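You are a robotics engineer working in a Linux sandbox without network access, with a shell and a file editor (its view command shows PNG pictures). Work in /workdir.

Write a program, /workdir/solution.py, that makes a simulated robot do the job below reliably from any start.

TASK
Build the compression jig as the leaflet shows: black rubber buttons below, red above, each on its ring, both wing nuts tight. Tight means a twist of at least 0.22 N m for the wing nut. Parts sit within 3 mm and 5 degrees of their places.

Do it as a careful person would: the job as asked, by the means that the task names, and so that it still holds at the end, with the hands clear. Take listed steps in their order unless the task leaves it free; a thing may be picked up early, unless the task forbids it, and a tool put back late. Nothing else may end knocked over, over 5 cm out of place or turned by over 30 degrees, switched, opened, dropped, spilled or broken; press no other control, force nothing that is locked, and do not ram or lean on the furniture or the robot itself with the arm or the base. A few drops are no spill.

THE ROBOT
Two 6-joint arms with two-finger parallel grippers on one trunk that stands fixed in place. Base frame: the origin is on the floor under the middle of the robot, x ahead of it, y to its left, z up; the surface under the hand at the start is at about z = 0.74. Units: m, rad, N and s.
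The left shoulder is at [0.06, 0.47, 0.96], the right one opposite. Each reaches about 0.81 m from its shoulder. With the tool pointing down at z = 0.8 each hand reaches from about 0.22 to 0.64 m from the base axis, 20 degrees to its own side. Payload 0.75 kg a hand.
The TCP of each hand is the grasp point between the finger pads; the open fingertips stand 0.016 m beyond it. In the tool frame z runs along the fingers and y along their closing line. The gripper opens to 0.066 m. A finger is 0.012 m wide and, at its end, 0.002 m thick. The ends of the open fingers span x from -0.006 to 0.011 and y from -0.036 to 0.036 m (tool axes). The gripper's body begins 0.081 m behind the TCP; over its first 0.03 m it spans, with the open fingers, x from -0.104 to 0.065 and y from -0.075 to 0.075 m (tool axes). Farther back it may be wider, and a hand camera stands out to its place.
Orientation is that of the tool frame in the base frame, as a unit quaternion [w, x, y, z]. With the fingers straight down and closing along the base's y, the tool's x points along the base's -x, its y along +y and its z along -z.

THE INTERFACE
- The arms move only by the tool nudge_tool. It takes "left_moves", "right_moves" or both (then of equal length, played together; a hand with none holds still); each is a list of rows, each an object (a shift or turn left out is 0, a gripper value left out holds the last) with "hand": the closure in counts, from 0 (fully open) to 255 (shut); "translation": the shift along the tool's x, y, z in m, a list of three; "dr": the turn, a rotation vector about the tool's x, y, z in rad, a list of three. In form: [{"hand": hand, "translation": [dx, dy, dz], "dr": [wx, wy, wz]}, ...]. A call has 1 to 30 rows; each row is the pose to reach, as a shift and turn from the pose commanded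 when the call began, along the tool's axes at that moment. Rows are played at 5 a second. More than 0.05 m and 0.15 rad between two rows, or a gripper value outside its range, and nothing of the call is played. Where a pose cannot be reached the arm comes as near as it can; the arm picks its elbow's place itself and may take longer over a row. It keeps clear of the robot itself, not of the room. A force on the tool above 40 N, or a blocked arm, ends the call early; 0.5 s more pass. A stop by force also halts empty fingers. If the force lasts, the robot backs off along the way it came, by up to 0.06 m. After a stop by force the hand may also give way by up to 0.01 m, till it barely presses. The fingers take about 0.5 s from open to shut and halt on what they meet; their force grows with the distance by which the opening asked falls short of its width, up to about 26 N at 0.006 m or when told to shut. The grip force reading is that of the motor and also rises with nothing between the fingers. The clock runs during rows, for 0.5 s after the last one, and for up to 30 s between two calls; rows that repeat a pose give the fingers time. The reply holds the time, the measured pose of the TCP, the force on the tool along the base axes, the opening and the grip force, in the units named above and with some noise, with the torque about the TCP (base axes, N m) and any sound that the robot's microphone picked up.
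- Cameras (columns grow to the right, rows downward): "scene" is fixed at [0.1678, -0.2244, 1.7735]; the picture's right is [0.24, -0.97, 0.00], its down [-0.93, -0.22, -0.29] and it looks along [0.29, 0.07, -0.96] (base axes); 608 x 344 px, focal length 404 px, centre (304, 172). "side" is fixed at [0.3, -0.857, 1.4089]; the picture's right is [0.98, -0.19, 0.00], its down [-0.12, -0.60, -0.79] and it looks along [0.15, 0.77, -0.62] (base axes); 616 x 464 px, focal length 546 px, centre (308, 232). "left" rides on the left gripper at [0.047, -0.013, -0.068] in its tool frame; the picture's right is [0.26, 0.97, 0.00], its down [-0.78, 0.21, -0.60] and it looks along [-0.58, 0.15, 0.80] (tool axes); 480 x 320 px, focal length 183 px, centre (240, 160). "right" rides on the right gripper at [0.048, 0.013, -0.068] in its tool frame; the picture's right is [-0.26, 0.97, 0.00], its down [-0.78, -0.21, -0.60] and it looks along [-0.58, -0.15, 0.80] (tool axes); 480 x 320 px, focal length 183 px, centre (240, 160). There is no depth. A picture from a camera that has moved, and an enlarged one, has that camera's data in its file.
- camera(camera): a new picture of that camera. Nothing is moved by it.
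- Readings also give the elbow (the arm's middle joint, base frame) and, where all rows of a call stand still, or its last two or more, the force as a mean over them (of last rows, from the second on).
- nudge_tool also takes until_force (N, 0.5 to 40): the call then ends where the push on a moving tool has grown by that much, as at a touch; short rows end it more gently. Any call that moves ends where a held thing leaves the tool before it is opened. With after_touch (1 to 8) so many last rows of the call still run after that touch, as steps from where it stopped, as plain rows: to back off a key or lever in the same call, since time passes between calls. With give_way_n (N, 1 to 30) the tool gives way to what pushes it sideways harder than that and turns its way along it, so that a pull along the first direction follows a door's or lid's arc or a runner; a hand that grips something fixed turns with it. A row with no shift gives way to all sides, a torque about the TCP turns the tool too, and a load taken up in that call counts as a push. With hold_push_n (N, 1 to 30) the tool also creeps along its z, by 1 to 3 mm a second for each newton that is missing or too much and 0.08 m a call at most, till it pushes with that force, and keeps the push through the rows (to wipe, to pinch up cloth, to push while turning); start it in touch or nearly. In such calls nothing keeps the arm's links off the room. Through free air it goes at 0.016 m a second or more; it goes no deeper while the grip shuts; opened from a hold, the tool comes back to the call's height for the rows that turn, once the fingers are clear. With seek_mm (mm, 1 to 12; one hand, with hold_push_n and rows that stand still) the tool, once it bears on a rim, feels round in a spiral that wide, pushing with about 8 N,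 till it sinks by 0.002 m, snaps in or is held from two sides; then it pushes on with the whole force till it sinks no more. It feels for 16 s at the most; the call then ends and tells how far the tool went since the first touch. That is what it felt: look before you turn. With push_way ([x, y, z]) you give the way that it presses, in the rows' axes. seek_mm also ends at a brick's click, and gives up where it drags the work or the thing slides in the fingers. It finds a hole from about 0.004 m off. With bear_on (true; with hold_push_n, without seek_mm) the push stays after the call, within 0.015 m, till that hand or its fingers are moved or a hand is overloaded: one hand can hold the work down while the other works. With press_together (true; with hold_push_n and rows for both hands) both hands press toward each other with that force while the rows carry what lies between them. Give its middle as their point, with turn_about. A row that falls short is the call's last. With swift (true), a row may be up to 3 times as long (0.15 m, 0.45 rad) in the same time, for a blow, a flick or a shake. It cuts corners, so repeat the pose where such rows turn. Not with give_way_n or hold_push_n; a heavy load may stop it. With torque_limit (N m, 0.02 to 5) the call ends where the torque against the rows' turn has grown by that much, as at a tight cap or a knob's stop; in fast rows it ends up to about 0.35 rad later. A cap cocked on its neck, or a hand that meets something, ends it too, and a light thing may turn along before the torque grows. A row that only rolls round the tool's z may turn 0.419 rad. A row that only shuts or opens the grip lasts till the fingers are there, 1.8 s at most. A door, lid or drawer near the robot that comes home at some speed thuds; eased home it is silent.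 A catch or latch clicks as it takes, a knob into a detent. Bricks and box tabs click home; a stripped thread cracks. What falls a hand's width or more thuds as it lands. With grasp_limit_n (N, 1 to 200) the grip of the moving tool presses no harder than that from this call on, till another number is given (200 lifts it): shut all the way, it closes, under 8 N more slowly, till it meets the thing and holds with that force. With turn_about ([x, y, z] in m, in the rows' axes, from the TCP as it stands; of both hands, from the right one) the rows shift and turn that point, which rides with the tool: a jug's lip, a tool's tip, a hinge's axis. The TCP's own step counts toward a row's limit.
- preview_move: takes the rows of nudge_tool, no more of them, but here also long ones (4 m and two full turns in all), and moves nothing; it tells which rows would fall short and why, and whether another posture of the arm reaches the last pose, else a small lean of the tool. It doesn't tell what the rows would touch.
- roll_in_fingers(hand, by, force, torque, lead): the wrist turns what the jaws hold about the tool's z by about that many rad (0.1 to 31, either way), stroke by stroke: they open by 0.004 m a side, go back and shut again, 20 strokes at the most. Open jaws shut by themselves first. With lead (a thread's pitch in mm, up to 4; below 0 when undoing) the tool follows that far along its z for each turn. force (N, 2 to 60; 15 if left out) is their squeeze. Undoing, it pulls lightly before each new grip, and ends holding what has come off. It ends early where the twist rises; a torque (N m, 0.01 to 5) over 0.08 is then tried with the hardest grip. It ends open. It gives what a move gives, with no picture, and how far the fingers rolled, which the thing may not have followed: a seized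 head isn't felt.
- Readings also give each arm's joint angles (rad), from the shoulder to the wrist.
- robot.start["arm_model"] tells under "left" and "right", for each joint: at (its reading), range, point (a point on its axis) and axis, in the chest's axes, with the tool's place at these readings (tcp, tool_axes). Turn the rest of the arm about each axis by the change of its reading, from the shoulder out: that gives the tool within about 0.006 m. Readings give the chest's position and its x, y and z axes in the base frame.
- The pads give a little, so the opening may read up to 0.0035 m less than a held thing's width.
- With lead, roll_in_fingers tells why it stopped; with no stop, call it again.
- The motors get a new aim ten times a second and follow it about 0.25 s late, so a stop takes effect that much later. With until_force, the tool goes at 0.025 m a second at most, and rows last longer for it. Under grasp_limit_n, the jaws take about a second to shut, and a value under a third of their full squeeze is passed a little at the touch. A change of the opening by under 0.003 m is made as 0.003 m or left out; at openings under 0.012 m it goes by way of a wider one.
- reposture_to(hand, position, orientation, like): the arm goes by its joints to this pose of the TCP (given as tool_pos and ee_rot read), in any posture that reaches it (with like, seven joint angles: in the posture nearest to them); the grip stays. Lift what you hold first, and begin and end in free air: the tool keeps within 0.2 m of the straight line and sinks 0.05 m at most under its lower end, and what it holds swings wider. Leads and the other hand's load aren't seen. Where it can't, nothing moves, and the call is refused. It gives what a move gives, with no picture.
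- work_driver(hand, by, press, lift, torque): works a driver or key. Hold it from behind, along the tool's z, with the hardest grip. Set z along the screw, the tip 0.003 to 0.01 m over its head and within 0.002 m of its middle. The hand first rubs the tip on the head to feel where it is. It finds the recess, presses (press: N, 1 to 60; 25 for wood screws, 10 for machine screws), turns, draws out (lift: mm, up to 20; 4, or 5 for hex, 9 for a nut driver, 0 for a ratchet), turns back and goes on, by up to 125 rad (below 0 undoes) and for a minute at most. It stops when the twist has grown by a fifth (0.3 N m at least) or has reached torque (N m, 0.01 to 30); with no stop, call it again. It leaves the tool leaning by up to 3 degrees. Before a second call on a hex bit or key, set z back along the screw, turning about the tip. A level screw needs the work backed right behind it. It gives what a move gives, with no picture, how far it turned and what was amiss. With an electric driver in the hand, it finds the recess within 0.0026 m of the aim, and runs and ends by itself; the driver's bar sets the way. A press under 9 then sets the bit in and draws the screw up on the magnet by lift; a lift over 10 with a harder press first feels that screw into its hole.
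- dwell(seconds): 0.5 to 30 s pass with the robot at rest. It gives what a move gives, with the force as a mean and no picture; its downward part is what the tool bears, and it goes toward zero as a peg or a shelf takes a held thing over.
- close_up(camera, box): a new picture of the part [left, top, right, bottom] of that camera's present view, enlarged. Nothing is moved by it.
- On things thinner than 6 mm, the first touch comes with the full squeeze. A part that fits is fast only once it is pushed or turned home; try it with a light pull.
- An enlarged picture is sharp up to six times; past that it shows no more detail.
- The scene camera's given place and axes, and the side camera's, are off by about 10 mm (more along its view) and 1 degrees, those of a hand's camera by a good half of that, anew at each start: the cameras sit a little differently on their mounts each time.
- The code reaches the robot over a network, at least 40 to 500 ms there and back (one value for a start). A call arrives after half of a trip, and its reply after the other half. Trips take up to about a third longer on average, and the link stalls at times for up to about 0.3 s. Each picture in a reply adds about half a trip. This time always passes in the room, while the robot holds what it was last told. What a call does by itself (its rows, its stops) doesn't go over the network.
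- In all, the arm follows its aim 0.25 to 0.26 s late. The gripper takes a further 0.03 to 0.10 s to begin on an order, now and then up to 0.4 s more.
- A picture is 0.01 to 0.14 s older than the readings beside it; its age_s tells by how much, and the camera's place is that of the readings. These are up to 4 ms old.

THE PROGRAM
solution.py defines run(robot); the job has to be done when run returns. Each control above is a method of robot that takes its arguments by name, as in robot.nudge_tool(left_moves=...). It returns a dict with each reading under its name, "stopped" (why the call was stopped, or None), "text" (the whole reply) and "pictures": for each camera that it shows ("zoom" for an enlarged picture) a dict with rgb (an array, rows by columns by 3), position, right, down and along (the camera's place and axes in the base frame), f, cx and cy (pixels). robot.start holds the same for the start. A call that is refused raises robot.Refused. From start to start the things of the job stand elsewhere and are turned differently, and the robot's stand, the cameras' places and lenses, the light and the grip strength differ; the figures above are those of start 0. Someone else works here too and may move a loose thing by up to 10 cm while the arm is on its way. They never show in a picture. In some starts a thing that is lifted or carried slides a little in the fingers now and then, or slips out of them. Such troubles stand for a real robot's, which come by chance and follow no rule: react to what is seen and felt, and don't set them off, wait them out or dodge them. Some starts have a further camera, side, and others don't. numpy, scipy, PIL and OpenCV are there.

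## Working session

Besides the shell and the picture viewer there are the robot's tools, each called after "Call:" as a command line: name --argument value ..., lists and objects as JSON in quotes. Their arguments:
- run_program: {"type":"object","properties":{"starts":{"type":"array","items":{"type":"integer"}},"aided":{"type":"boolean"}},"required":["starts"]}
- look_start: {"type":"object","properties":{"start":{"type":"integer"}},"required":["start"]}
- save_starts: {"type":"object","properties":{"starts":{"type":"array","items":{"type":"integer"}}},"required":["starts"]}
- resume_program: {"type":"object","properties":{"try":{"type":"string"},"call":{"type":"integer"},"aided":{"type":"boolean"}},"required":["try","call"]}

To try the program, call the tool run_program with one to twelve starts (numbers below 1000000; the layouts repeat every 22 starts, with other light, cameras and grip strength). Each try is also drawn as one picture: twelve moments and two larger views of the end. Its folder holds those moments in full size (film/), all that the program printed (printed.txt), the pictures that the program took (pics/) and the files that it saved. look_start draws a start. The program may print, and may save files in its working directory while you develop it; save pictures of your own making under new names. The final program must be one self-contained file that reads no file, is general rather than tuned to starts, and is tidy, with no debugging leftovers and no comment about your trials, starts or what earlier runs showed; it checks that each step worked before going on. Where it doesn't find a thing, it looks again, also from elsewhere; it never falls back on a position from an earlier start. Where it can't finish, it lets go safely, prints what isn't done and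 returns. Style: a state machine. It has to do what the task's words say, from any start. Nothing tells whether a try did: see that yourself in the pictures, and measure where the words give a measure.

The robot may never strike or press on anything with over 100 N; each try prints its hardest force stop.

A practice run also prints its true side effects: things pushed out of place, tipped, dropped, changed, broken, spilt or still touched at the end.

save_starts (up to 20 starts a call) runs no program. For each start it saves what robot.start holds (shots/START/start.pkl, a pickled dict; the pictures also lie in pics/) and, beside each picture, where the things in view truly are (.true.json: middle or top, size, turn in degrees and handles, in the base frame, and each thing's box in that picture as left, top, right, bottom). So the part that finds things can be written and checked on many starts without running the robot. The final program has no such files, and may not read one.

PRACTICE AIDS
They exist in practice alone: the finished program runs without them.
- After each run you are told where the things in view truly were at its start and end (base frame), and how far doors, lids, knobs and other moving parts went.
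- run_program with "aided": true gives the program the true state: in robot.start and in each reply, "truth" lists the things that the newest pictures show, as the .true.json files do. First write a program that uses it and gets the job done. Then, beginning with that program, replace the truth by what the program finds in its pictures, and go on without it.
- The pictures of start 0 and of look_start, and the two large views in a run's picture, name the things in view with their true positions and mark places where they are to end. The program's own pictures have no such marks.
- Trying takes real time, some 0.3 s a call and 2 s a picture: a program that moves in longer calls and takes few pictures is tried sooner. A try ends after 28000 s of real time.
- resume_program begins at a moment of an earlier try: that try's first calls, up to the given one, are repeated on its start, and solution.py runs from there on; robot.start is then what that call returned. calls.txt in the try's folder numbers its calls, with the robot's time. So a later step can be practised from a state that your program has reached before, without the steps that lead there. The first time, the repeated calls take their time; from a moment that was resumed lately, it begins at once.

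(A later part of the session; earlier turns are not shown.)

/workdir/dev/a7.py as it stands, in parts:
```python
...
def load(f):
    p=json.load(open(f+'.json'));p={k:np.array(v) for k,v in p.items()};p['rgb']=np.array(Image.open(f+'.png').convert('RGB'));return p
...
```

View /workdir/pics/m.png

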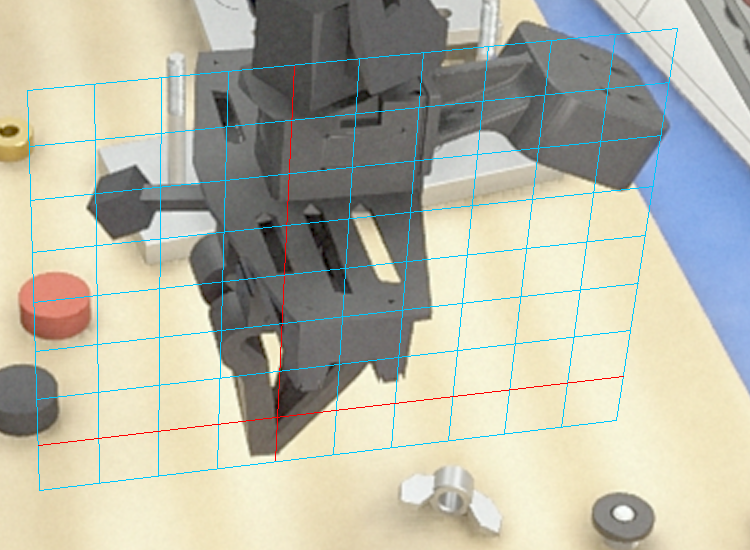

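```bash
cd /workdir; ls; ls dev; cat dev/kin.py
```

```text
dev
mont.py
pics
runs
shots
solution.py
start0
tool_starts.py
a1.py
a2.py
a3.py
a4.py
a5.py
a6.py
a7.py
e1.py
e2.py
fit0.py
kin.py
log5.pkl
plot.py
import numpy as np, time, pickle
from scipy.spatial.transform import Rotation as Rot
pi=np.pi
def rx(a): c,s=np.cos(a),np.sin(a); return np.array([[1,0,0],[0,c,-s],[0,s,c]])
def ry(a): c,s=np.cos(a),np.sin(a); return np.array([[c,0,s],[0,1,0],[-s,0,c]])
def rz(a): c,s=np.cos(a),np.sin(a); return np.array([[c,-s,0],[s,c,0],[0,0,1]])
def rexp(v): return Rot.from_rotvec(v).as_matrix()
def rlog(R): return Rot.from_matrix(R).as_rotvec()
def frame(p,R=np.eye(3)):
    T=np.eye(4);T[:3,:3]=R;T[:3,3]=p;return T
inv=np.linalg.inv
R0=np.array([[0,0,1.],[0,1,0],[-1,0,0]])
L1=np.hypot(.3,.06);A1=np.arctan2(.06,.3);L2=.3;L3=.2
def sh(h): return np.array([.06,.47 if h=='left' else -.47,.96])
def sg(h): return -1 if h=='left' else 1
def fk(h,q):
    s=sg(h);Rh=rz(s*q[0])
    Rf=Rh@ry(q[1]+q[2]-pi/2)
    w=sh(h)+Rh@np.array([np.sin(q[1]+A1),0,np.cos(q[1]+A1)])*L1+Rf[:,0]*L2
    R=Rf@rx(s*q[3])@ry(q[4])@rx(s*q[5])@R0
    return frame(w+R[:,2]*L3,R)
def ik(h,T,near=None):
    s=sg(h);w=T[:3,3]-T[:3,2]*L3-sh(h)
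    d=np.linalg.norm(w)
    if d>L1+L2-1e-4: return None
    hd=np.arctan2(w[1],w[0]);el=np.arctan2(w[2],np.hypot(w[0],w[1]))
    a=np.arccos((L1*L1+d*d-L2*L2)/(2*L1*d));b=np.arccos((L2*L2+d*d-L1*L1)/(2*L2*d))
    q2=pi/2-(el+a)-A1;pf=b-el
    M=(rz(hd)@ry(pf)).T@T[:3,:3]@R0.T
    q6=np.arccos(np.clip(M[0,0],-1,1));q5=np.arctan2(M[1,0],-M[2,0]);q7=np.arctan2(M[0,1],M[0,2])
    return np.array([s*hd,q2,pf+pi/2-q2,s*q5,q6,s*q7])
def read_T(r,h):
    q=r[h+'_ee_rot'];return frame(r[h+'_tool_pos'],Rot.from_quat([q[1],q[2],q[3],q[0]]).as_matrix())
def read_q(r,h): return np.array(r[h+'_joint angles'])[[0,1,3,4,5,6]]
def quat(R):
    q=Rot.from_matrix(R).as_quat();return [float(q[3]),float(q[0]),float(q[1]),float(q[2])]
DOWN=np.diag([-1.,1,-1])
def cam_T(p): return frame(p['position'],np.array([p['right'],p['down'],p['along']]).T)
class Arm:
    def __init__(s,robot,h):
        s.robot=robot;s.h=h;s.cmd=read_T(robot.start,h);s.r=robot.start
    def rows(s,Ts0,hand=None,**kw):
        Ts=[];a=s.cmd
        for T in Ts0:
            v=rlog(a[:3,:3].T@T[:3,:3]);d=T[:3,3]-a[:3,3];n=int(max(np.linalg.norm(d)/.048,np.linalg.norm(v)/.145))+1
            Ts+=[frame(a[:3,3]+d*(i+1)/n,a[:3,:3]@rexp(v*(i+1)/n)) for i in range(n)];a=T
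        for i in range(0,len(Ts),30):
            rows=[]
            for T in Ts[i:i+30]:
                D=inv(s.cmd)@T
                row={'translation':[float(x) for x in D[:3,3]],'dr':[float(x) for x in rlog(D[:3,:3])]}
                if hand is not None: row['hand']=hand
                rows.append(row)
            s.r=s.robot.nudge_tool(**{s.h+'_moves':rows},**kw)
            s.cmd=T
            if s.r['stopped']: print('STOP',s.r['stopped']); break
        return s.r
    def go(s,T,step=.035,**kw):
        a=s.cmd;v=rlog(a[:3,:3].T@T[:3,:3]);d=T[:3,3]-a[:3,3]
        n=int(max(np.linalg.norm(d)/step,np.linalg.norm(v)/.13))+1
        return s.rows([frame(a[:3,3]+d*(i+1)/n,a[:3,:3]@rexp(v*(i+1)/n)) for i in range(n)],**kw)
    def goq(s,T,**kw):
        a=ik(s.h,s.cmd);b=ik(s.h,T)
        for n in range(1,200):
            Ts=[fk(s.h,a+(b-a)*i/n) for i in range(n+1)]
            if all(np.linalg.norm(x[:3,3]-y[:3,3])<.04 and np.linalg.norm(rlog(x[:3,:3].T@y[:3,:3]))<.14 for x,y in zip(Ts,Ts[1:])): break
        out=None
        for i in range(1,len(Ts),18): out=s.rows(Ts[i:i+18],**kw)
        return out
    def rep(s,T):
        s.r=s.robot.reposture_to(hand=s.h,position=[float(x) for x in T[:3,3]],orientation=quat(T[:3,:3]));s.cmd=T;return s.r
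def box_at(pic_T,P,half,f=183,cx=240,cy=160):
    c=(inv(pic_T)@np.r_[P,1])[:3];u=f*c[0]/c[2]+cx;v=f*c[1]/c[2]+cy
    hw=half*1.5
    u=np.clip(u,hw,480-hw);v=np.clip(v,half,320-half)
    return [int(u-hw),int(v-half),int(u+hw),int(v+half)]
```

```bash
cd /workdir; cat dev/fit0.py; cat dev/e2.py; cat tool_starts.py; cat mont.py; cat dev/plot.py
```

```text
import cv2, numpy as np
from kin import *
from scipy.ndimage import map_coordinates
class View:
    def __init__(s,p,blur=.7):
        s.rgb=p['rgb'];s.f=p['f'];s.c=np.array([p['cx'],p['cy']])-.5;s.T=cam_T(p)
        U,_,V=np.linalg.svd(s.T[:3,:3]);s.T[:3,:3]=U@V
        s.im=cv2.GaussianBlur(np.log(s.rgb.astype(np.float32)+25),(0,0),blur)
        s.h,s.w=s.rgb.shape[:2]
        s.dark=cv2.dilate(cv2.morphologyEx((s.rgb.max(2)<70).astype(np.uint8),cv2.MORPH_OPEN,np.ones((7,7))),np.ones((7,7)))
    def px(s,P): return P[...,:2]/P[...,2:]*s.f+s.c
    def at(s,uv,im=None):
        im=s.im if im is None else im
        uv=uv.astype(np.float32);sh=uv.shape[:-1];uv=uv.reshape(sh[0],-1,2)
        o=cv2.remap(im,uv[...,0],uv[...,1],cv2.INTER_LINEAR,borderMode=cv2.BORDER_REPLICATE)
        return o.reshape(sh+im.shape[2:])
def tr(T,P): return P@T[:3,:3].T+T[:3,3]
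def circle(c,r,n,a0=0,a1=2*pi):
    a=a0+(np.arange(n)+.5)/n*(a1-a0);u=np.c_[np.cos(a),np.sin(a),0*a]
    return np.array(c)+r*u,np.c_[-u[:,1],u[:,0],0*a]
def seg(a,b,n):
    a=np.array(a,float);b=np.array(b,float);t=(np.arange(n)[:,None]+.5)/n
    return a+(b-a)*t,np.tile((b-a)/np.linalg.norm(b-a),(n,1))
def base_model(eye,g):
    out=[];L,W=.095,.035
    cs=[(L,W),(-L,W),(-L,-W),(L,-W)]
    for i in range(4):
        a,b=cs[i],cs[(i+1)%4];out.append(seg(a+(0,),b+(0,),40 if i%2==0 else 20)+(0,))
    for k in(-1,0,1): out.append(circle([k*g[0],0,0],g[1],36)+(1,))
    for k in(-1,1):
        c=np.array([k*g[2],0,0]);d=eye-c;d[2]=0;D=np.linalg.norm(d);d/=D;n=np.array([-d[1],d[0],0])
        if D>.005:
          for sgn in(-1,1):
            o=c+g[3]*(sgn*n*np.sqrt(1-(g[3]/D)**2)+d*g[3]/D);out.append(seg(o+[0,0,.002],o+[0,0,.06],24)+(0,))
    return np.vstack([o[0] for o in out]),np.vstack([o[1] for o in out]),np.concatenate([np.full(len(o[0]),o[2]) for o in out])
def normals(v,T,P,t):
    uv=v.px(tr(T,P));d=v.px(tr(T,P+t*1e-4))-uv;d/=np.linalg.norm(d,axis=1,keepdims=True)+1e-12
    return uv,np.c_[d[:,1],-d[:,0]]
def resp(v,uv,n,kind):
    a=v.at(uv+n);b=v.at(uv-n);e=np.linalg.norm(a-b,axis=-1)
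    l=np.minimum(v.at(uv+2*n),v.at(uv-2*n)).mean(-1)-v.at(uv).mean(-1)
    ok=(v.at(uv,v.dark)==0)&(uv[...,0]>2)&(uv[...,1]>2)&(uv[...,0]<v.w-3)&(uv[...,1]<v.h-3)
    return np.where(kind==1,np.maximum(l,0)*2,e)*ok
def shift_search(v,T,P,t,kind,R,step=2):
    uv,n=normals(v,T,P,t);g=np.arange(-R,R+1,step);D=np.stack(np.meshgrid(g,g),-1).reshape(-1,2)
    r=resp(v,uv[:,None]+D,n[:,None]+0*D,kind[:,None]);sc=np.minimum(r,.15).sum(0)
    return D[sc.argmax()]
def match(v,T,P,t,kind,R):
    uv,n=normals(v,T,P,t);o=np.arange(-R,R+.1,.5)
    r=resp(v,uv[:,None]+n[:,None]*o[:,None],n[:,None]+0*o[:,None],kind[:,None])
    k=(r*np.exp(-.5*(o/R)**2)).argmax(1);i=np.arange(len(k));ok=(k>0)&(k<len(o)-1);k=np.clip(k,1,len(o)-2)
    w=np.maximum(r-.5*r[i,k][:,None],0)*(abs(o-o[k][:,None])<=1.6)
    off=(w*o).sum(1)/(w.sum(1)+1e-9)
    return uv+n*off[:,None],n,ok&(r[i,k]>.05)
def step(T,x):
    T=T.copy();T[:3,:3]=rexp(x[3:])@T[:3,:3];T[:3,3]+=x[:3];return T
def refine(v,T,model,Rs=(10,8,6,4,3,2,2)):
    for R in Rs:
        P,t,kind=model(inv(T)[:3,3]);m,n,ok=match(v,T,P,t,kind,R)
        for it in range(4):
            f=lambda x:((v.px(tr(step(T,x),P))-m)*n).sum(1)[ok]
            r=f(np.zeros(6));J=np.array([(f(e*1e-5)-r)/1e-5 for e in np.eye(6)]).T
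            w=1/(1+(r/(R/5))**2)
            T=step(T,-np.linalg.solve(J.T@(J*w[:,None])+np.diag([1e3]*3+[1e2]*3),J.T@(w*r)))
    return T,(m,n,ok,r)
def draw(v,T,P,m=None,ok=None,s=2):
    im=cv2.resize(v.rgb,None,fx=s,fy=s,interpolation=cv2.INTER_CUBIC).copy()
    for u in v.px(tr(T,P)): cv2.circle(im,tuple(int(x) for x in (u+.5)*s),1,(255,0,0),-1)
    if m is not None:
        for u in m[ok]: cv2.circle(im,tuple(int(x) for x in (u+.5)*s),1,(0,200,0),-1)
    return im
def run(robot):
    log=[];pics=[];rng=np.random.default_rng(1)
    A={h:Arm(robot,h) for h in('left','right')}
    P={'right':frame([.43,-.27,.87],DOWN),'left':frame([.40,.25,.87],DOWN)}
    for h in A:
        a=A[h];a.rep(frame(P[h][:3,3]+[0,0,.05],DOWN));a.go(P[h])
        for c in (0,60,110,150,190):
            r=a.rows([a.cmd],hand=c);r=robot.dwell(seconds=.5)
            p=[robot.camera(camera=h)['pictures'][h],robot.close_up(camera=h,box=[140,80,350,220])['pictures']['zoom']]
            pics.append((h,c,r,p))
        a.rows([a.cmd],hand=0)
    h='right';a=A[h];a.go(frame([.42,-.2,.9],DOWN));a.go(frame([.42,-.12,.9],DOWN))
    q0=ik(h,a.cmd)
    def play(tag,dqs):
        r=a.rows([fk(h,q0+d) for d in dqs]);log.append((tag,q0+dqs[-1],r))
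    one=np.array([1,1,1,1,1,1.])
    x=0
    for s in [1]*12+[-1]*24+[1]*20:
        x+=s*.003;play('ramp',[one*x])
    for k in range(3): log.append(('dwell',q0+one*x,robot.dwell(seconds=3)))
    for k in range(12):
        s=1 if k%4<2 else -1;t=rng.uniform(-.003,.003,6)
        play('back',[t-s*.04*one,t-s*.04*one]);play('app%d'%s,[t,t+s*.01*one,t+s*.02*one,t+s*.02*one])
    amp=np.array([.008,.016,.012,.012,.008,.012])
    for k in range(16):
        t=rng.uniform(-.003,.003,6)
        play('dith',[t+amp*m for m in (1.6,-1.4,1.2,-1,.8,-.6,.4,0)] if k<8 else [t+amp*m for m in (1.5,1.5,-1.25,-1.25,1,1,-.75,-.75,.5,.5,0)])
    pickle.dump((log,pics),open('log.pkl','wb'))
    # push the base
    a.go(frame([.40,-.10,.9],DOWN),hand=255);a.go(frame([.40,-.10,.787],DOWN),step=.02)
    for y in np.arange(-.09,-.04,.01):
        r=a.go(frame([.40,y,.787],DOWN),step=.005);print(r['right_tool_pos'],r['right_wrist_force'],r['stopped'])
    a.go(frame([.40,-.10,.9],DOWN))
import json,glob,pickle
import numpy as np
for s in range(20):
    seen={}
    for f in glob.glob(f'shots/{s}/pics/*.true.json'):
        for t in json.load(open(f))['things']:
            seen[(t['name'],tuple(t['centre']))]=t
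    st=pickle.load(open(f'shots/{s}/start.pkl','rb'))
    L=list(seen.values())
    b=[t for t in L if 'base' in t['name']][0]
    p=[t for t in L if 'plate' in t['name']][0]
    out=f"{s} side={'side' in st['pictures']} n={len(seen)} base{b['centre'][:2]}@{b['yaw']} py={p['centre'][1]}"
    for t in L:
        if 'wing' in t['name'] or (('button' in t['name'] or 'spacer' in t['name']) and (t['tilt'] or t['centre'][2]<0.756)):
            out+=f" | {t['name'][:5]}{t['centre']} t{t['tilt']}"
    print(out)
import sys
from PIL import Image, ImageDraw
def mont(files,out,cols=2,scale=1.0):
    ims=[Image.open(f).convert('RGB') for f in files]
    w=int(max(i.width for i in ims)*scale);h=int(max(i.height for i in ims)*scale)
    rows=(len(ims)+cols-1)//cols
    W=Image.new('RGB',(w*cols,h*rows))
    for k,(i,f) in enumerate(zip(ims,files)):
        i=i.resize((int(i.width*scale),int(i.height*scale)),Image.LANCZOS)
        ImageDraw.Draw(i).text((3,3),f.split('/')[-1][:-4],fill=(255,0,255))
        W.paste(i,((k%cols)*w,(k//cols)*h))
    W.save(out)
if __name__=='__main__':
    mont(sys.argv[3:],'/workdir/pics/m.png',int(sys.argv[1]),float(sys.argv[2]))
import cv2,numpy as np
def plot(series,w=700,h=280,title=''):
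    im=np.full((h,w,3),255,np.uint8);lo=min(np.nanmin(s) for s in series);hi=max(np.nanmax(s) for s in series);hi+=1e-9
    n=max(len(s) for s in series);Y=lambda y:int(h-8-(y-lo)/(hi-lo)*(h-16));X=lambda i:int(35+i*(w-40)/max(n-1,1))
    st=10**np.floor(np.log10((hi-lo)/3));st*=(1 if (hi-lo)/st<10 else 2 if (hi-lo)/st<20 else 5)
    for y in np.arange(np.ceil(lo/st)*st,hi,st):
        cv2.line(im,(30,Y(y)),(w,Y(y)),(220,220,220));cv2.putText(im,'%g'%round(y,4),(0,Y(y)+4),0,.35,(0,0,0))
    for s,c in zip(series,[(0,0,0),(0,0,255),(255,0,0),(0,150,0),(200,0,200),(0,160,200)]):
        p=[(X(i),Y(y)) for i,y in enumerate(s)]
        for a,b in zip(p,p[1:]): cv2.line(im,a,b,c,1,cv2.LINE_AA)
        for a in p: cv2.circle(im,a,1,c,-1)
    cv2.putText(im,title,(40,12),0,.45,(0,0,0));return im
def grid(ims,cols,out='/workdir/pics/m.png',bgr=True):
    h=max(i.shape[0] for i in ims);w=max(i.shape[1] for i in ims);r=(len(ims)+cols-1)//cols
    W=np.zeros((r*h,cols*w,3),np.uint8)
    for k,i in enumerate(ims): W[k//cols*h:k//cols*h+i.shape[0],k%cols*w:k%cols*w+i.shape[1]]=i
    cv2.imwrite(out,W if bgr else W[...,::-1])
```

View /workdir/start0/pics/000_side.png

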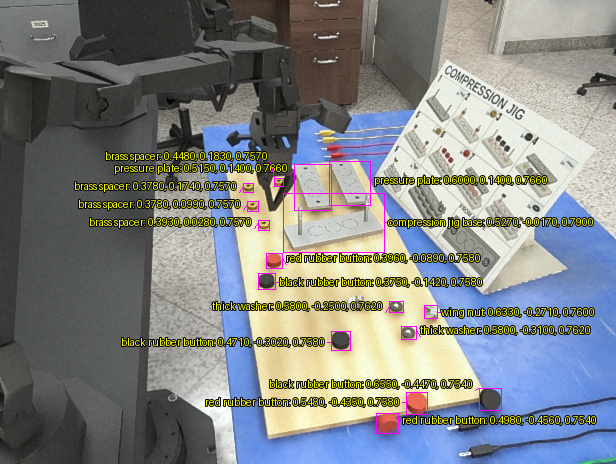

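```bash
cd /workdir; cat > tool_truth.py <<'E'
import json,glob,sys
def truth(s):
    seen={}
    for f in glob.glob(f'/workdir/shots/{s}/pics/*.true.json'):
        for t in json.load(open(f))['things']:
            seen[(t['name'],tuple(t['centre']))]=t
    return list(seen.values())
if __name__=='__main__':
    for t in truth(int(sys.argv[1])): print({k:v for k,v in t.items() if k not in('box',)})
E
python tool_truth.py 5; cat runs/007_start5/pics/$(ls runs/007_start5/pics | grep json | tail -1); echo; cat dev/a2.py; cat dev/a6.py; python tool_starts.py | cut -c1-330
```

```text
{'name': 'compression jig base', 'centre': [0.453, -0.033, 0.79], 'size': [0.19, 0.07, 0.077], 'yaw': 1.0, 'tilt': 0, 'foot_top_z': [0.752, 0.829]}
{'name': 'brass spacer', 'centre': [0.343, 0.097, 0.757], 'size': [0.022, 0.022, 0.009], 'yaw': -71.0, 'tilt': 0, 'foot_top_z': [0.752, 0.761]}
{'name': 'brass spacer', 'centre': [0.432, 0.251, 0.757], 'size': [0.022, 0.022, 0.009], 'yaw': -111.0, 'tilt': 0, 'foot_top_z': [0.752, 0.761]}
{'name': 'black rubber button', 'centre': [0.479, -0.179, 0.758], 'size': [0.029, 0.029, 0.012], 'yaw': -113.0, 'tilt': 0, 'foot_top_z': [0.752, 0.764]}
{'name': 'black rubber button', 'centre': [0.624, -0.068, 0.758], 'size': [0.029, 0.029, 0.012], 'yaw': -144.0, 'tilt': 0, 'foot_top_z': [0.752, 0.764]}
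{'name': 'black rubber button', 'centre': [0.356, -0.243, 0.758], 'size': [0.029, 0.029, 0.012], 'yaw': -164.0, 'tilt': 0, 'foot_top_z': [0.752, 0.764]}
{'name': 'pressure plate', 'centre': [0.515, 0.14, 0.766], 'size': [0.17, 0.05, 0.008], 'yaw': -90.0, 'tilt': 0, 'foot_top_z': [0.762, 0.77]}
{'name': 'brass spacer', 'centre': [0.436, 0.108, 0.757], 'size': [0.022, 0.022, 0.009], 'yaw': -23.0, 'tilt': 0, 'foot_top_z': [0.752, 0.761]}
{'name': 'brass spacer', 'centre': [0.391, 0.243, 0.757], 'size': [0.022, 0.022, 0.009], 'yaw': 17.0, 'tilt': 0, 'foot_top_z': [0.752, 0.761]}
{'name': 'red rubber button', 'centre': [0.382, -0.17, 0.758], 'size': [0.029, 0.029, 0.012], 'yaw': -105.0, 'tilt': 0, 'foot_top_z': [0.752, 0.764]}
{'name': 'red rubber button', 'centre': [0.548, -0.449, 0.753], 'size': [0.029, 0.029, 0.012], 'yaw': -72.0, 'tilt': 37, 'foot_top_z': [0.738, 0.769]}
{'name': 'red rubber button', 'centre': [0.368, -0.376, 0.758], 'size': [0.029, 0.029, 0.012], 'yaw': 100.0, 'tilt': 0, 'foot_top_z': [0.752, 0.764]}
{'name': 'pressure plate', 'centre': [0.6, 0.14, 0.766], 'size': [0.17, 0.05, 0.008], 'yaw': -90.0, 'tilt': 0, 'foot_top_z': [0.762, 0.77]}
{'name': 'thick washer', 'centre': [0.58, -0.25, 0.762], 'size': [0.023, 0.023, 0.004], 'yaw': -90.0, 'tilt': 0, 'foot_top_z': [0.76, 0.764]}
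{'name': 'thick washer', 'centre': [0.58, -0.31, 0.762], 'size': [0.023, 0.023, 0.004], 'yaw': -90.0, 'tilt': 0, 'foot_top_z': [0.76, 0.764]}
{'name': 'wing nut', 'centre': [0.515, -0.114, 0.76], 'size': [0.04, 0.016, 0.02], 'yaw': 82.0, 'tilt': 90, 'foot_top_z': [0.752, 0.768]}
{"position": [0.3809, -0.2573, 0.9309], "right": [0.2528, 0.9674, -0.0134], "down": [0.7865, -0.1975, 0.5852], "along": [0.5634, -0.1584, -0.8108], "f": 418.3, "cx": 228.6, "cy": 182.9, "age_s": 0.048}
from fit0 import *
from scipy.optimize import least_squares
log=pickle.load(open('/workdir/dev/log5.pkl','rb'))
np.set_printoptions(precision=2,suppress=True,linewidth=160)
def grav(h,q):
    def U(q):
        s=sg(h);T=fk(h,q);w=T[:3,3]-T[:3,2]*L3;e=np.cos(q[1]+A1)*L1+.96
        return 9.81*(.8*(.96+.7*(e-.96))+.32*(e+.35*(w[2]-e))+.41*(e+.8*(w[2]-e))+.12*(w[2]+.045*T[2,2])+.6*(T@[-.01,0,-.11,1])[2])
    return np.array([-(U(q+e*1e-5)-U(q))/1e-5 for e in np.eye(6)])
for h in('left','right'):
    L=[e for e in log if e['h']==h]
    # nominal mount
    M=[inv(fk(h,read_q(e['r'],h)))@View(e['zoom']).T for e in L]
    print('mount',np.mean([m[:3,3] for m in M],0)*1e3,np.std([m[:3,3] for m in M],0)*1e3, np.degrees(np.std([rlog(M[0][:3,:3].T@m[:3,:3]) for m in M],0)))
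    print('fk vs tool',np.std([(fk(h,read_q(e['r'],h))[:3,3]-e['r'][h+'_tool_pos'])*1e3 for e in L],0),np.mean([(fk(h,read_q(e['r'],h))[:3,3]-e['r'][h+'_tool_pos'])*1e3 for e in L],0))
    M0=frame(np.mean([m[:3,3] for m in M],0),Rot.from_matrix([m[:3,:3] for m in M]).mean().as_matrix())
    print(M0*1000)
    Q=[ik(h,View(e['zoom']).T@inv(M0)) for e in L];G=[grav(h,q) for q in Q]
    D=[q-ik(h,e['cmd']) for q,e in zip(Q,L)]
    if h=='right':
      for q,g,d in zip(Q,G,D): print(q,g,d*1e3)
    def res(x,mode):
        B=frame([.453+x[0]*.001,-.033+x[1]*.001,.764],rz(np.radians(1+x[2])));out=[]
        for e,q,g in zip(L,Q,G):
            qq=q+np.r_[x[3:8],0]*.01
            if mode>0: qq=qq+np.r_[0,x[14:19]]*.01*g
            if mode>1: qq=qq+np.r_[0,0,0,x[19:22]]*.01*np.tanh(g/.03)
            C=fk(h,qq)@frame(x[8:11]*.001,rexp(x[11:14]*.01))@M0
            P=inv(C)@B;out+=list((P[:3,3]-e['T'][:3,3])*1e3)+list(np.degrees(rlog(P[:3,:3]@e['T'][:3,:3].T))*3)
        return np.r_[out,x[:3]*2,x[3:]*.05]
    for mode in range(3):
        s=least_squares(res,np.zeros(22),args=(mode,),loss='soft_l1');r=s.fun[:6*len(L)].reshape(-1,6)
        print(h,mode,'rms',r.std(0)/[1,1,1,3,3,3],'\n  B',s.x[:3],'off',s.x[3:8],'mount',s.x[8:14],'comp',s.x[14:19],s.x[19:])
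from fit0 import *
from plot import *
from scipy.optimize import least_squares
np.set_printoptions(precision=2,suppress=True,linewidth=160)
log,pics=pickle.load(open('/workdir/runs/007_start5/log.pkl','rb'))
M0={'left':np.array([[258.75,-775.18,-576.32,47.91],[965.95,207.89,154.05,-12.59],[.4,-596.56,802.57,-68.96],[0,0,0,1000]])/1e3,
'right':np.array([[-255.55,-775.77,-576.95,47.16],[966.79,-205.35,-152.12,12.82],[-.46,-596.67,802.49,-67.71],[0,0,0,1000]])/1e3}
for h in M0:
    U,_,V=np.linalg.svd(M0[h][:3,:3]);M0[h][:3,:3]=U@V
X={'left':np.array([3.47,-5.47,-7.84,.21,.11,1.03]),'right':np.array([-3.53,.41,-1.42,.48,-1.22,-4.63])}
def mount(h,x): return frame(x[:3]*.001,rexp(x[3:6]*.01))@M0[h]
def fingers(w,g):
    x1,x2,zt,dl,t,a1,b1,a2,b2=g[:5].tolist()+g[5:].tolist();P=[];Tn=[]
    for s in(-1,1):
        y=w/2+dl*.001
        A=np.array([x1*.001,y,zt*.001]);B=np.array([x2*.001,y,zt*.001]);C=B+[0,t*.001,0]
        for a,b,n in((A+np.array([a1,b1,-1])*.05,A,30),(A,B,10),(B,C,3),(C,C+np.array([a2,b2,-1])*.034,24)):
            p,tn=seg(a*[1,s,1],b*[1,s,1],n);P.append(p);Tn.append(tn*s)
    return np.vstack(P),np.vstack(Tn)
g=np.array([-1,9,14,0,1.5,-.19,0,.1,.45])
obs=[(h,.066*(1-c/255),View(p[k])) for h,c,r,p in pics if c<=110 for k in(0,1)]
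for o in obs:o[2].dark*=0
x={h:X[h].copy() for h in X};x['right'][5]+=5;
def mt(v,T,P,t,R):
    uv,n=normals(v,T,P,t);o=np.arange(-R,R+.1,.5);L=cv2.GaussianBlur(v.rgb.astype(np.float32).max(2),(0,0),.6)
    pts=uv[:,None]+n[:,None]*o[:,None];r=abs(v.at(pts+n[:,None]*.7,L)-v.at(pts-n[:,None]*.7,L))
    k=r.argmax(1);i=np.arange(len(k));w=np.maximum(r-.4*r[i,k][:,None],0)*(abs(o-o[k][:,None])<=2)
    ok=(k>0)&(k<len(o)-1)&(r[i,k]>15)&(uv[:,0]>3)&(uv[:,0]<476)&(uv[:,1]>3)&(uv[:,1]<316)
    return uv+n*((w*o).sum(1)/(w.sum(1)+1e-9))[:,None],n,ok
z=np.r_[g,x['left'],x['right']]
for R in(25,20,14,10,6,4,3,3):
    xs=lambda z,h:z[9:15] if h=='left' else z[15:21]
    ms=[mt(v,inv(mount(h,xs(z,h))),*fingers(w,z[:9]),R*v.f/418+1) for h,w,v in obs]
    def res(z):
        out=[]
        for (h,w,v),(m,n,ok) in zip(obs,ms):
            out.append(((v.px(tr(inv(mount(h,xs(z,h))),fingers(w,z[:9])[0]))-m)*n).sum(1)[ok])
        for h in X:
            D=mount(h,xs(z,h))@inv(mount(h,X[h]));out.append(np.r_[D[:3,3]*1e3*.5,rlog(D[:3,:3])[:2]*100*1])
        return np.concatenate(out)
    s=least_squares(res,z,loss='soft_l1',f_scale=R/8);z=s.x;print(R,np.median(abs(s.fun)),z[:5],np.round(z[5:9]*1e3))
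print(z[9:15],z[15:],s.fun[-10:]*2)
ims=[draw(v,inv(mount(h,xs(z,h))),fingers(w,z[:9])[0],m,ok,1.5) for (h,w,v),(m,n,ok) in zip(obs,ms)]
grid([ims[1],ims[4],ims[7],ims[11]],2,bgr=False)
0 side=True n=16 base[0.527, -0.017]@8.0 py=0.14 | black[0.655, -0.447, 0.754] t45 | red r[0.498, -0.456, 0.754] t90 | wing [0.633, -0.271, 0.76] t90
1 side=True n=16 base[0.515, -0.09]@-90.0 py=0.14 | black[0.428, -0.447, 0.754] t42 | wing [0.624, -0.23, 0.76] t90
2 side=True n=16 base[0.536, -0.12]@87.0 py=0.14 | brass[0.666, -0.115, 0.745] t0 | black[0.665, -0.419, 0.753] t32 | black[0.617, -0.449, 0.753] t36 | wing [0.608, -0.355, 0.76] t90
3 side=True n=16 base[0.499, 0.078]@4.0 py=0.24 | brass[0.677, 0.29, 0.745] t180 | wing [0.523, -0.209, 0.76] t90
4 side=True n=16 base[0.558, -0.015]@-174.0 py=0.24 | wing [0.534, -0.172, 0.76] t90
5 side=True n=16 base[0.453, -0.033]@1.0 py=0.14 | red r[0.548, -0.449, 0.753] t37 | wing [0.515, -0.114, 0.76] t90
6 side=True n=16 base[0.515, -0.09]@-90.0 py=0.14 | red r[0.646, -0.447, 0.754] t45 | wing [0.342, -0.245, 0.76] t90
7 side=True n=16 base[0.567, 0.02]@11.0 py=0.19 | red r[0.661, -0.11, 0.754] t46 | wing [0.618, -0.342, 0.76] t90
8 side=True n=16 base[0.36, -0.242]@100.0 py=0.14 | black[0.662, -0.159, 0.754] t45 | black[0.445, -0.448, 0.754] t40 | wing [0.568, -0.147, 0.76] t90
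9 side=True n=16 base[0.555, -0.154]@178.0 py=0.14 | brass[0.663, 0.153, 0.751] t44 | wing [0.359, -0.196, 0.76] t90
10 side=True n=16 base[0.542, -0.051]@-15.0 py=0.14 | red r[0.669, -0.321, 0.755] t90 | wing [0.368, -0.236, 0.76] t90
11 side=True n=16 base[0.499, -0.081]@147.0 py=0.19 | wing [0.613, -0.341, 0.75] t76
12 side=True n=16 base[0.633, -0.074]@83.0 py=0.19 | red r[0.402, -0.405, 0.755] t90 | wing [0.358, -0.129, 0.76] t90
13 side=True n=16 base[0.556, -0.066]@-177.0 py=0.14 | wing [0.579, -0.202, 0.76] t90
14 side=True n=16 base[0.515, -0.09]@-90.0 py=0.14 | wing [0.536, -0.316, 0.76] t90
15 side=True n=16 base[0.531, -0.178]@-177.0 py=0.14 | red r[0.662, -0.323, 0.754] t41 | wing [0.48, -0.38, 0.76] t90
16 side=True n=16 base[0.347, -0.045]@-80.0 py=0.14 | black[0.665, -0.402, 0.753] t34 | red r[0.663, -0.345, 0.753] t38 | wing [0.579, -0.173, 0.76] t90
17 side=True n=16 base[0.563, -0.04]@179.0 py=0.14 | wing [0.623, -0.241, 0.76] t90
18 side=True n=16 base[0.354, -0.116]@-106.0 py=0.19 | brass[0.545, 0.318, 0.751] t45 | black[0.663, -0.219, 0.753] t37 | wing [0.533, -0.369, 0.76] t90
19 side=True n=16 base[0.495, -0.1]@-1.0 py=0.09 | red r[0.611, -0.409, 0.754] t45 | wing [0.597, -0.193, 0.76] t90
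```

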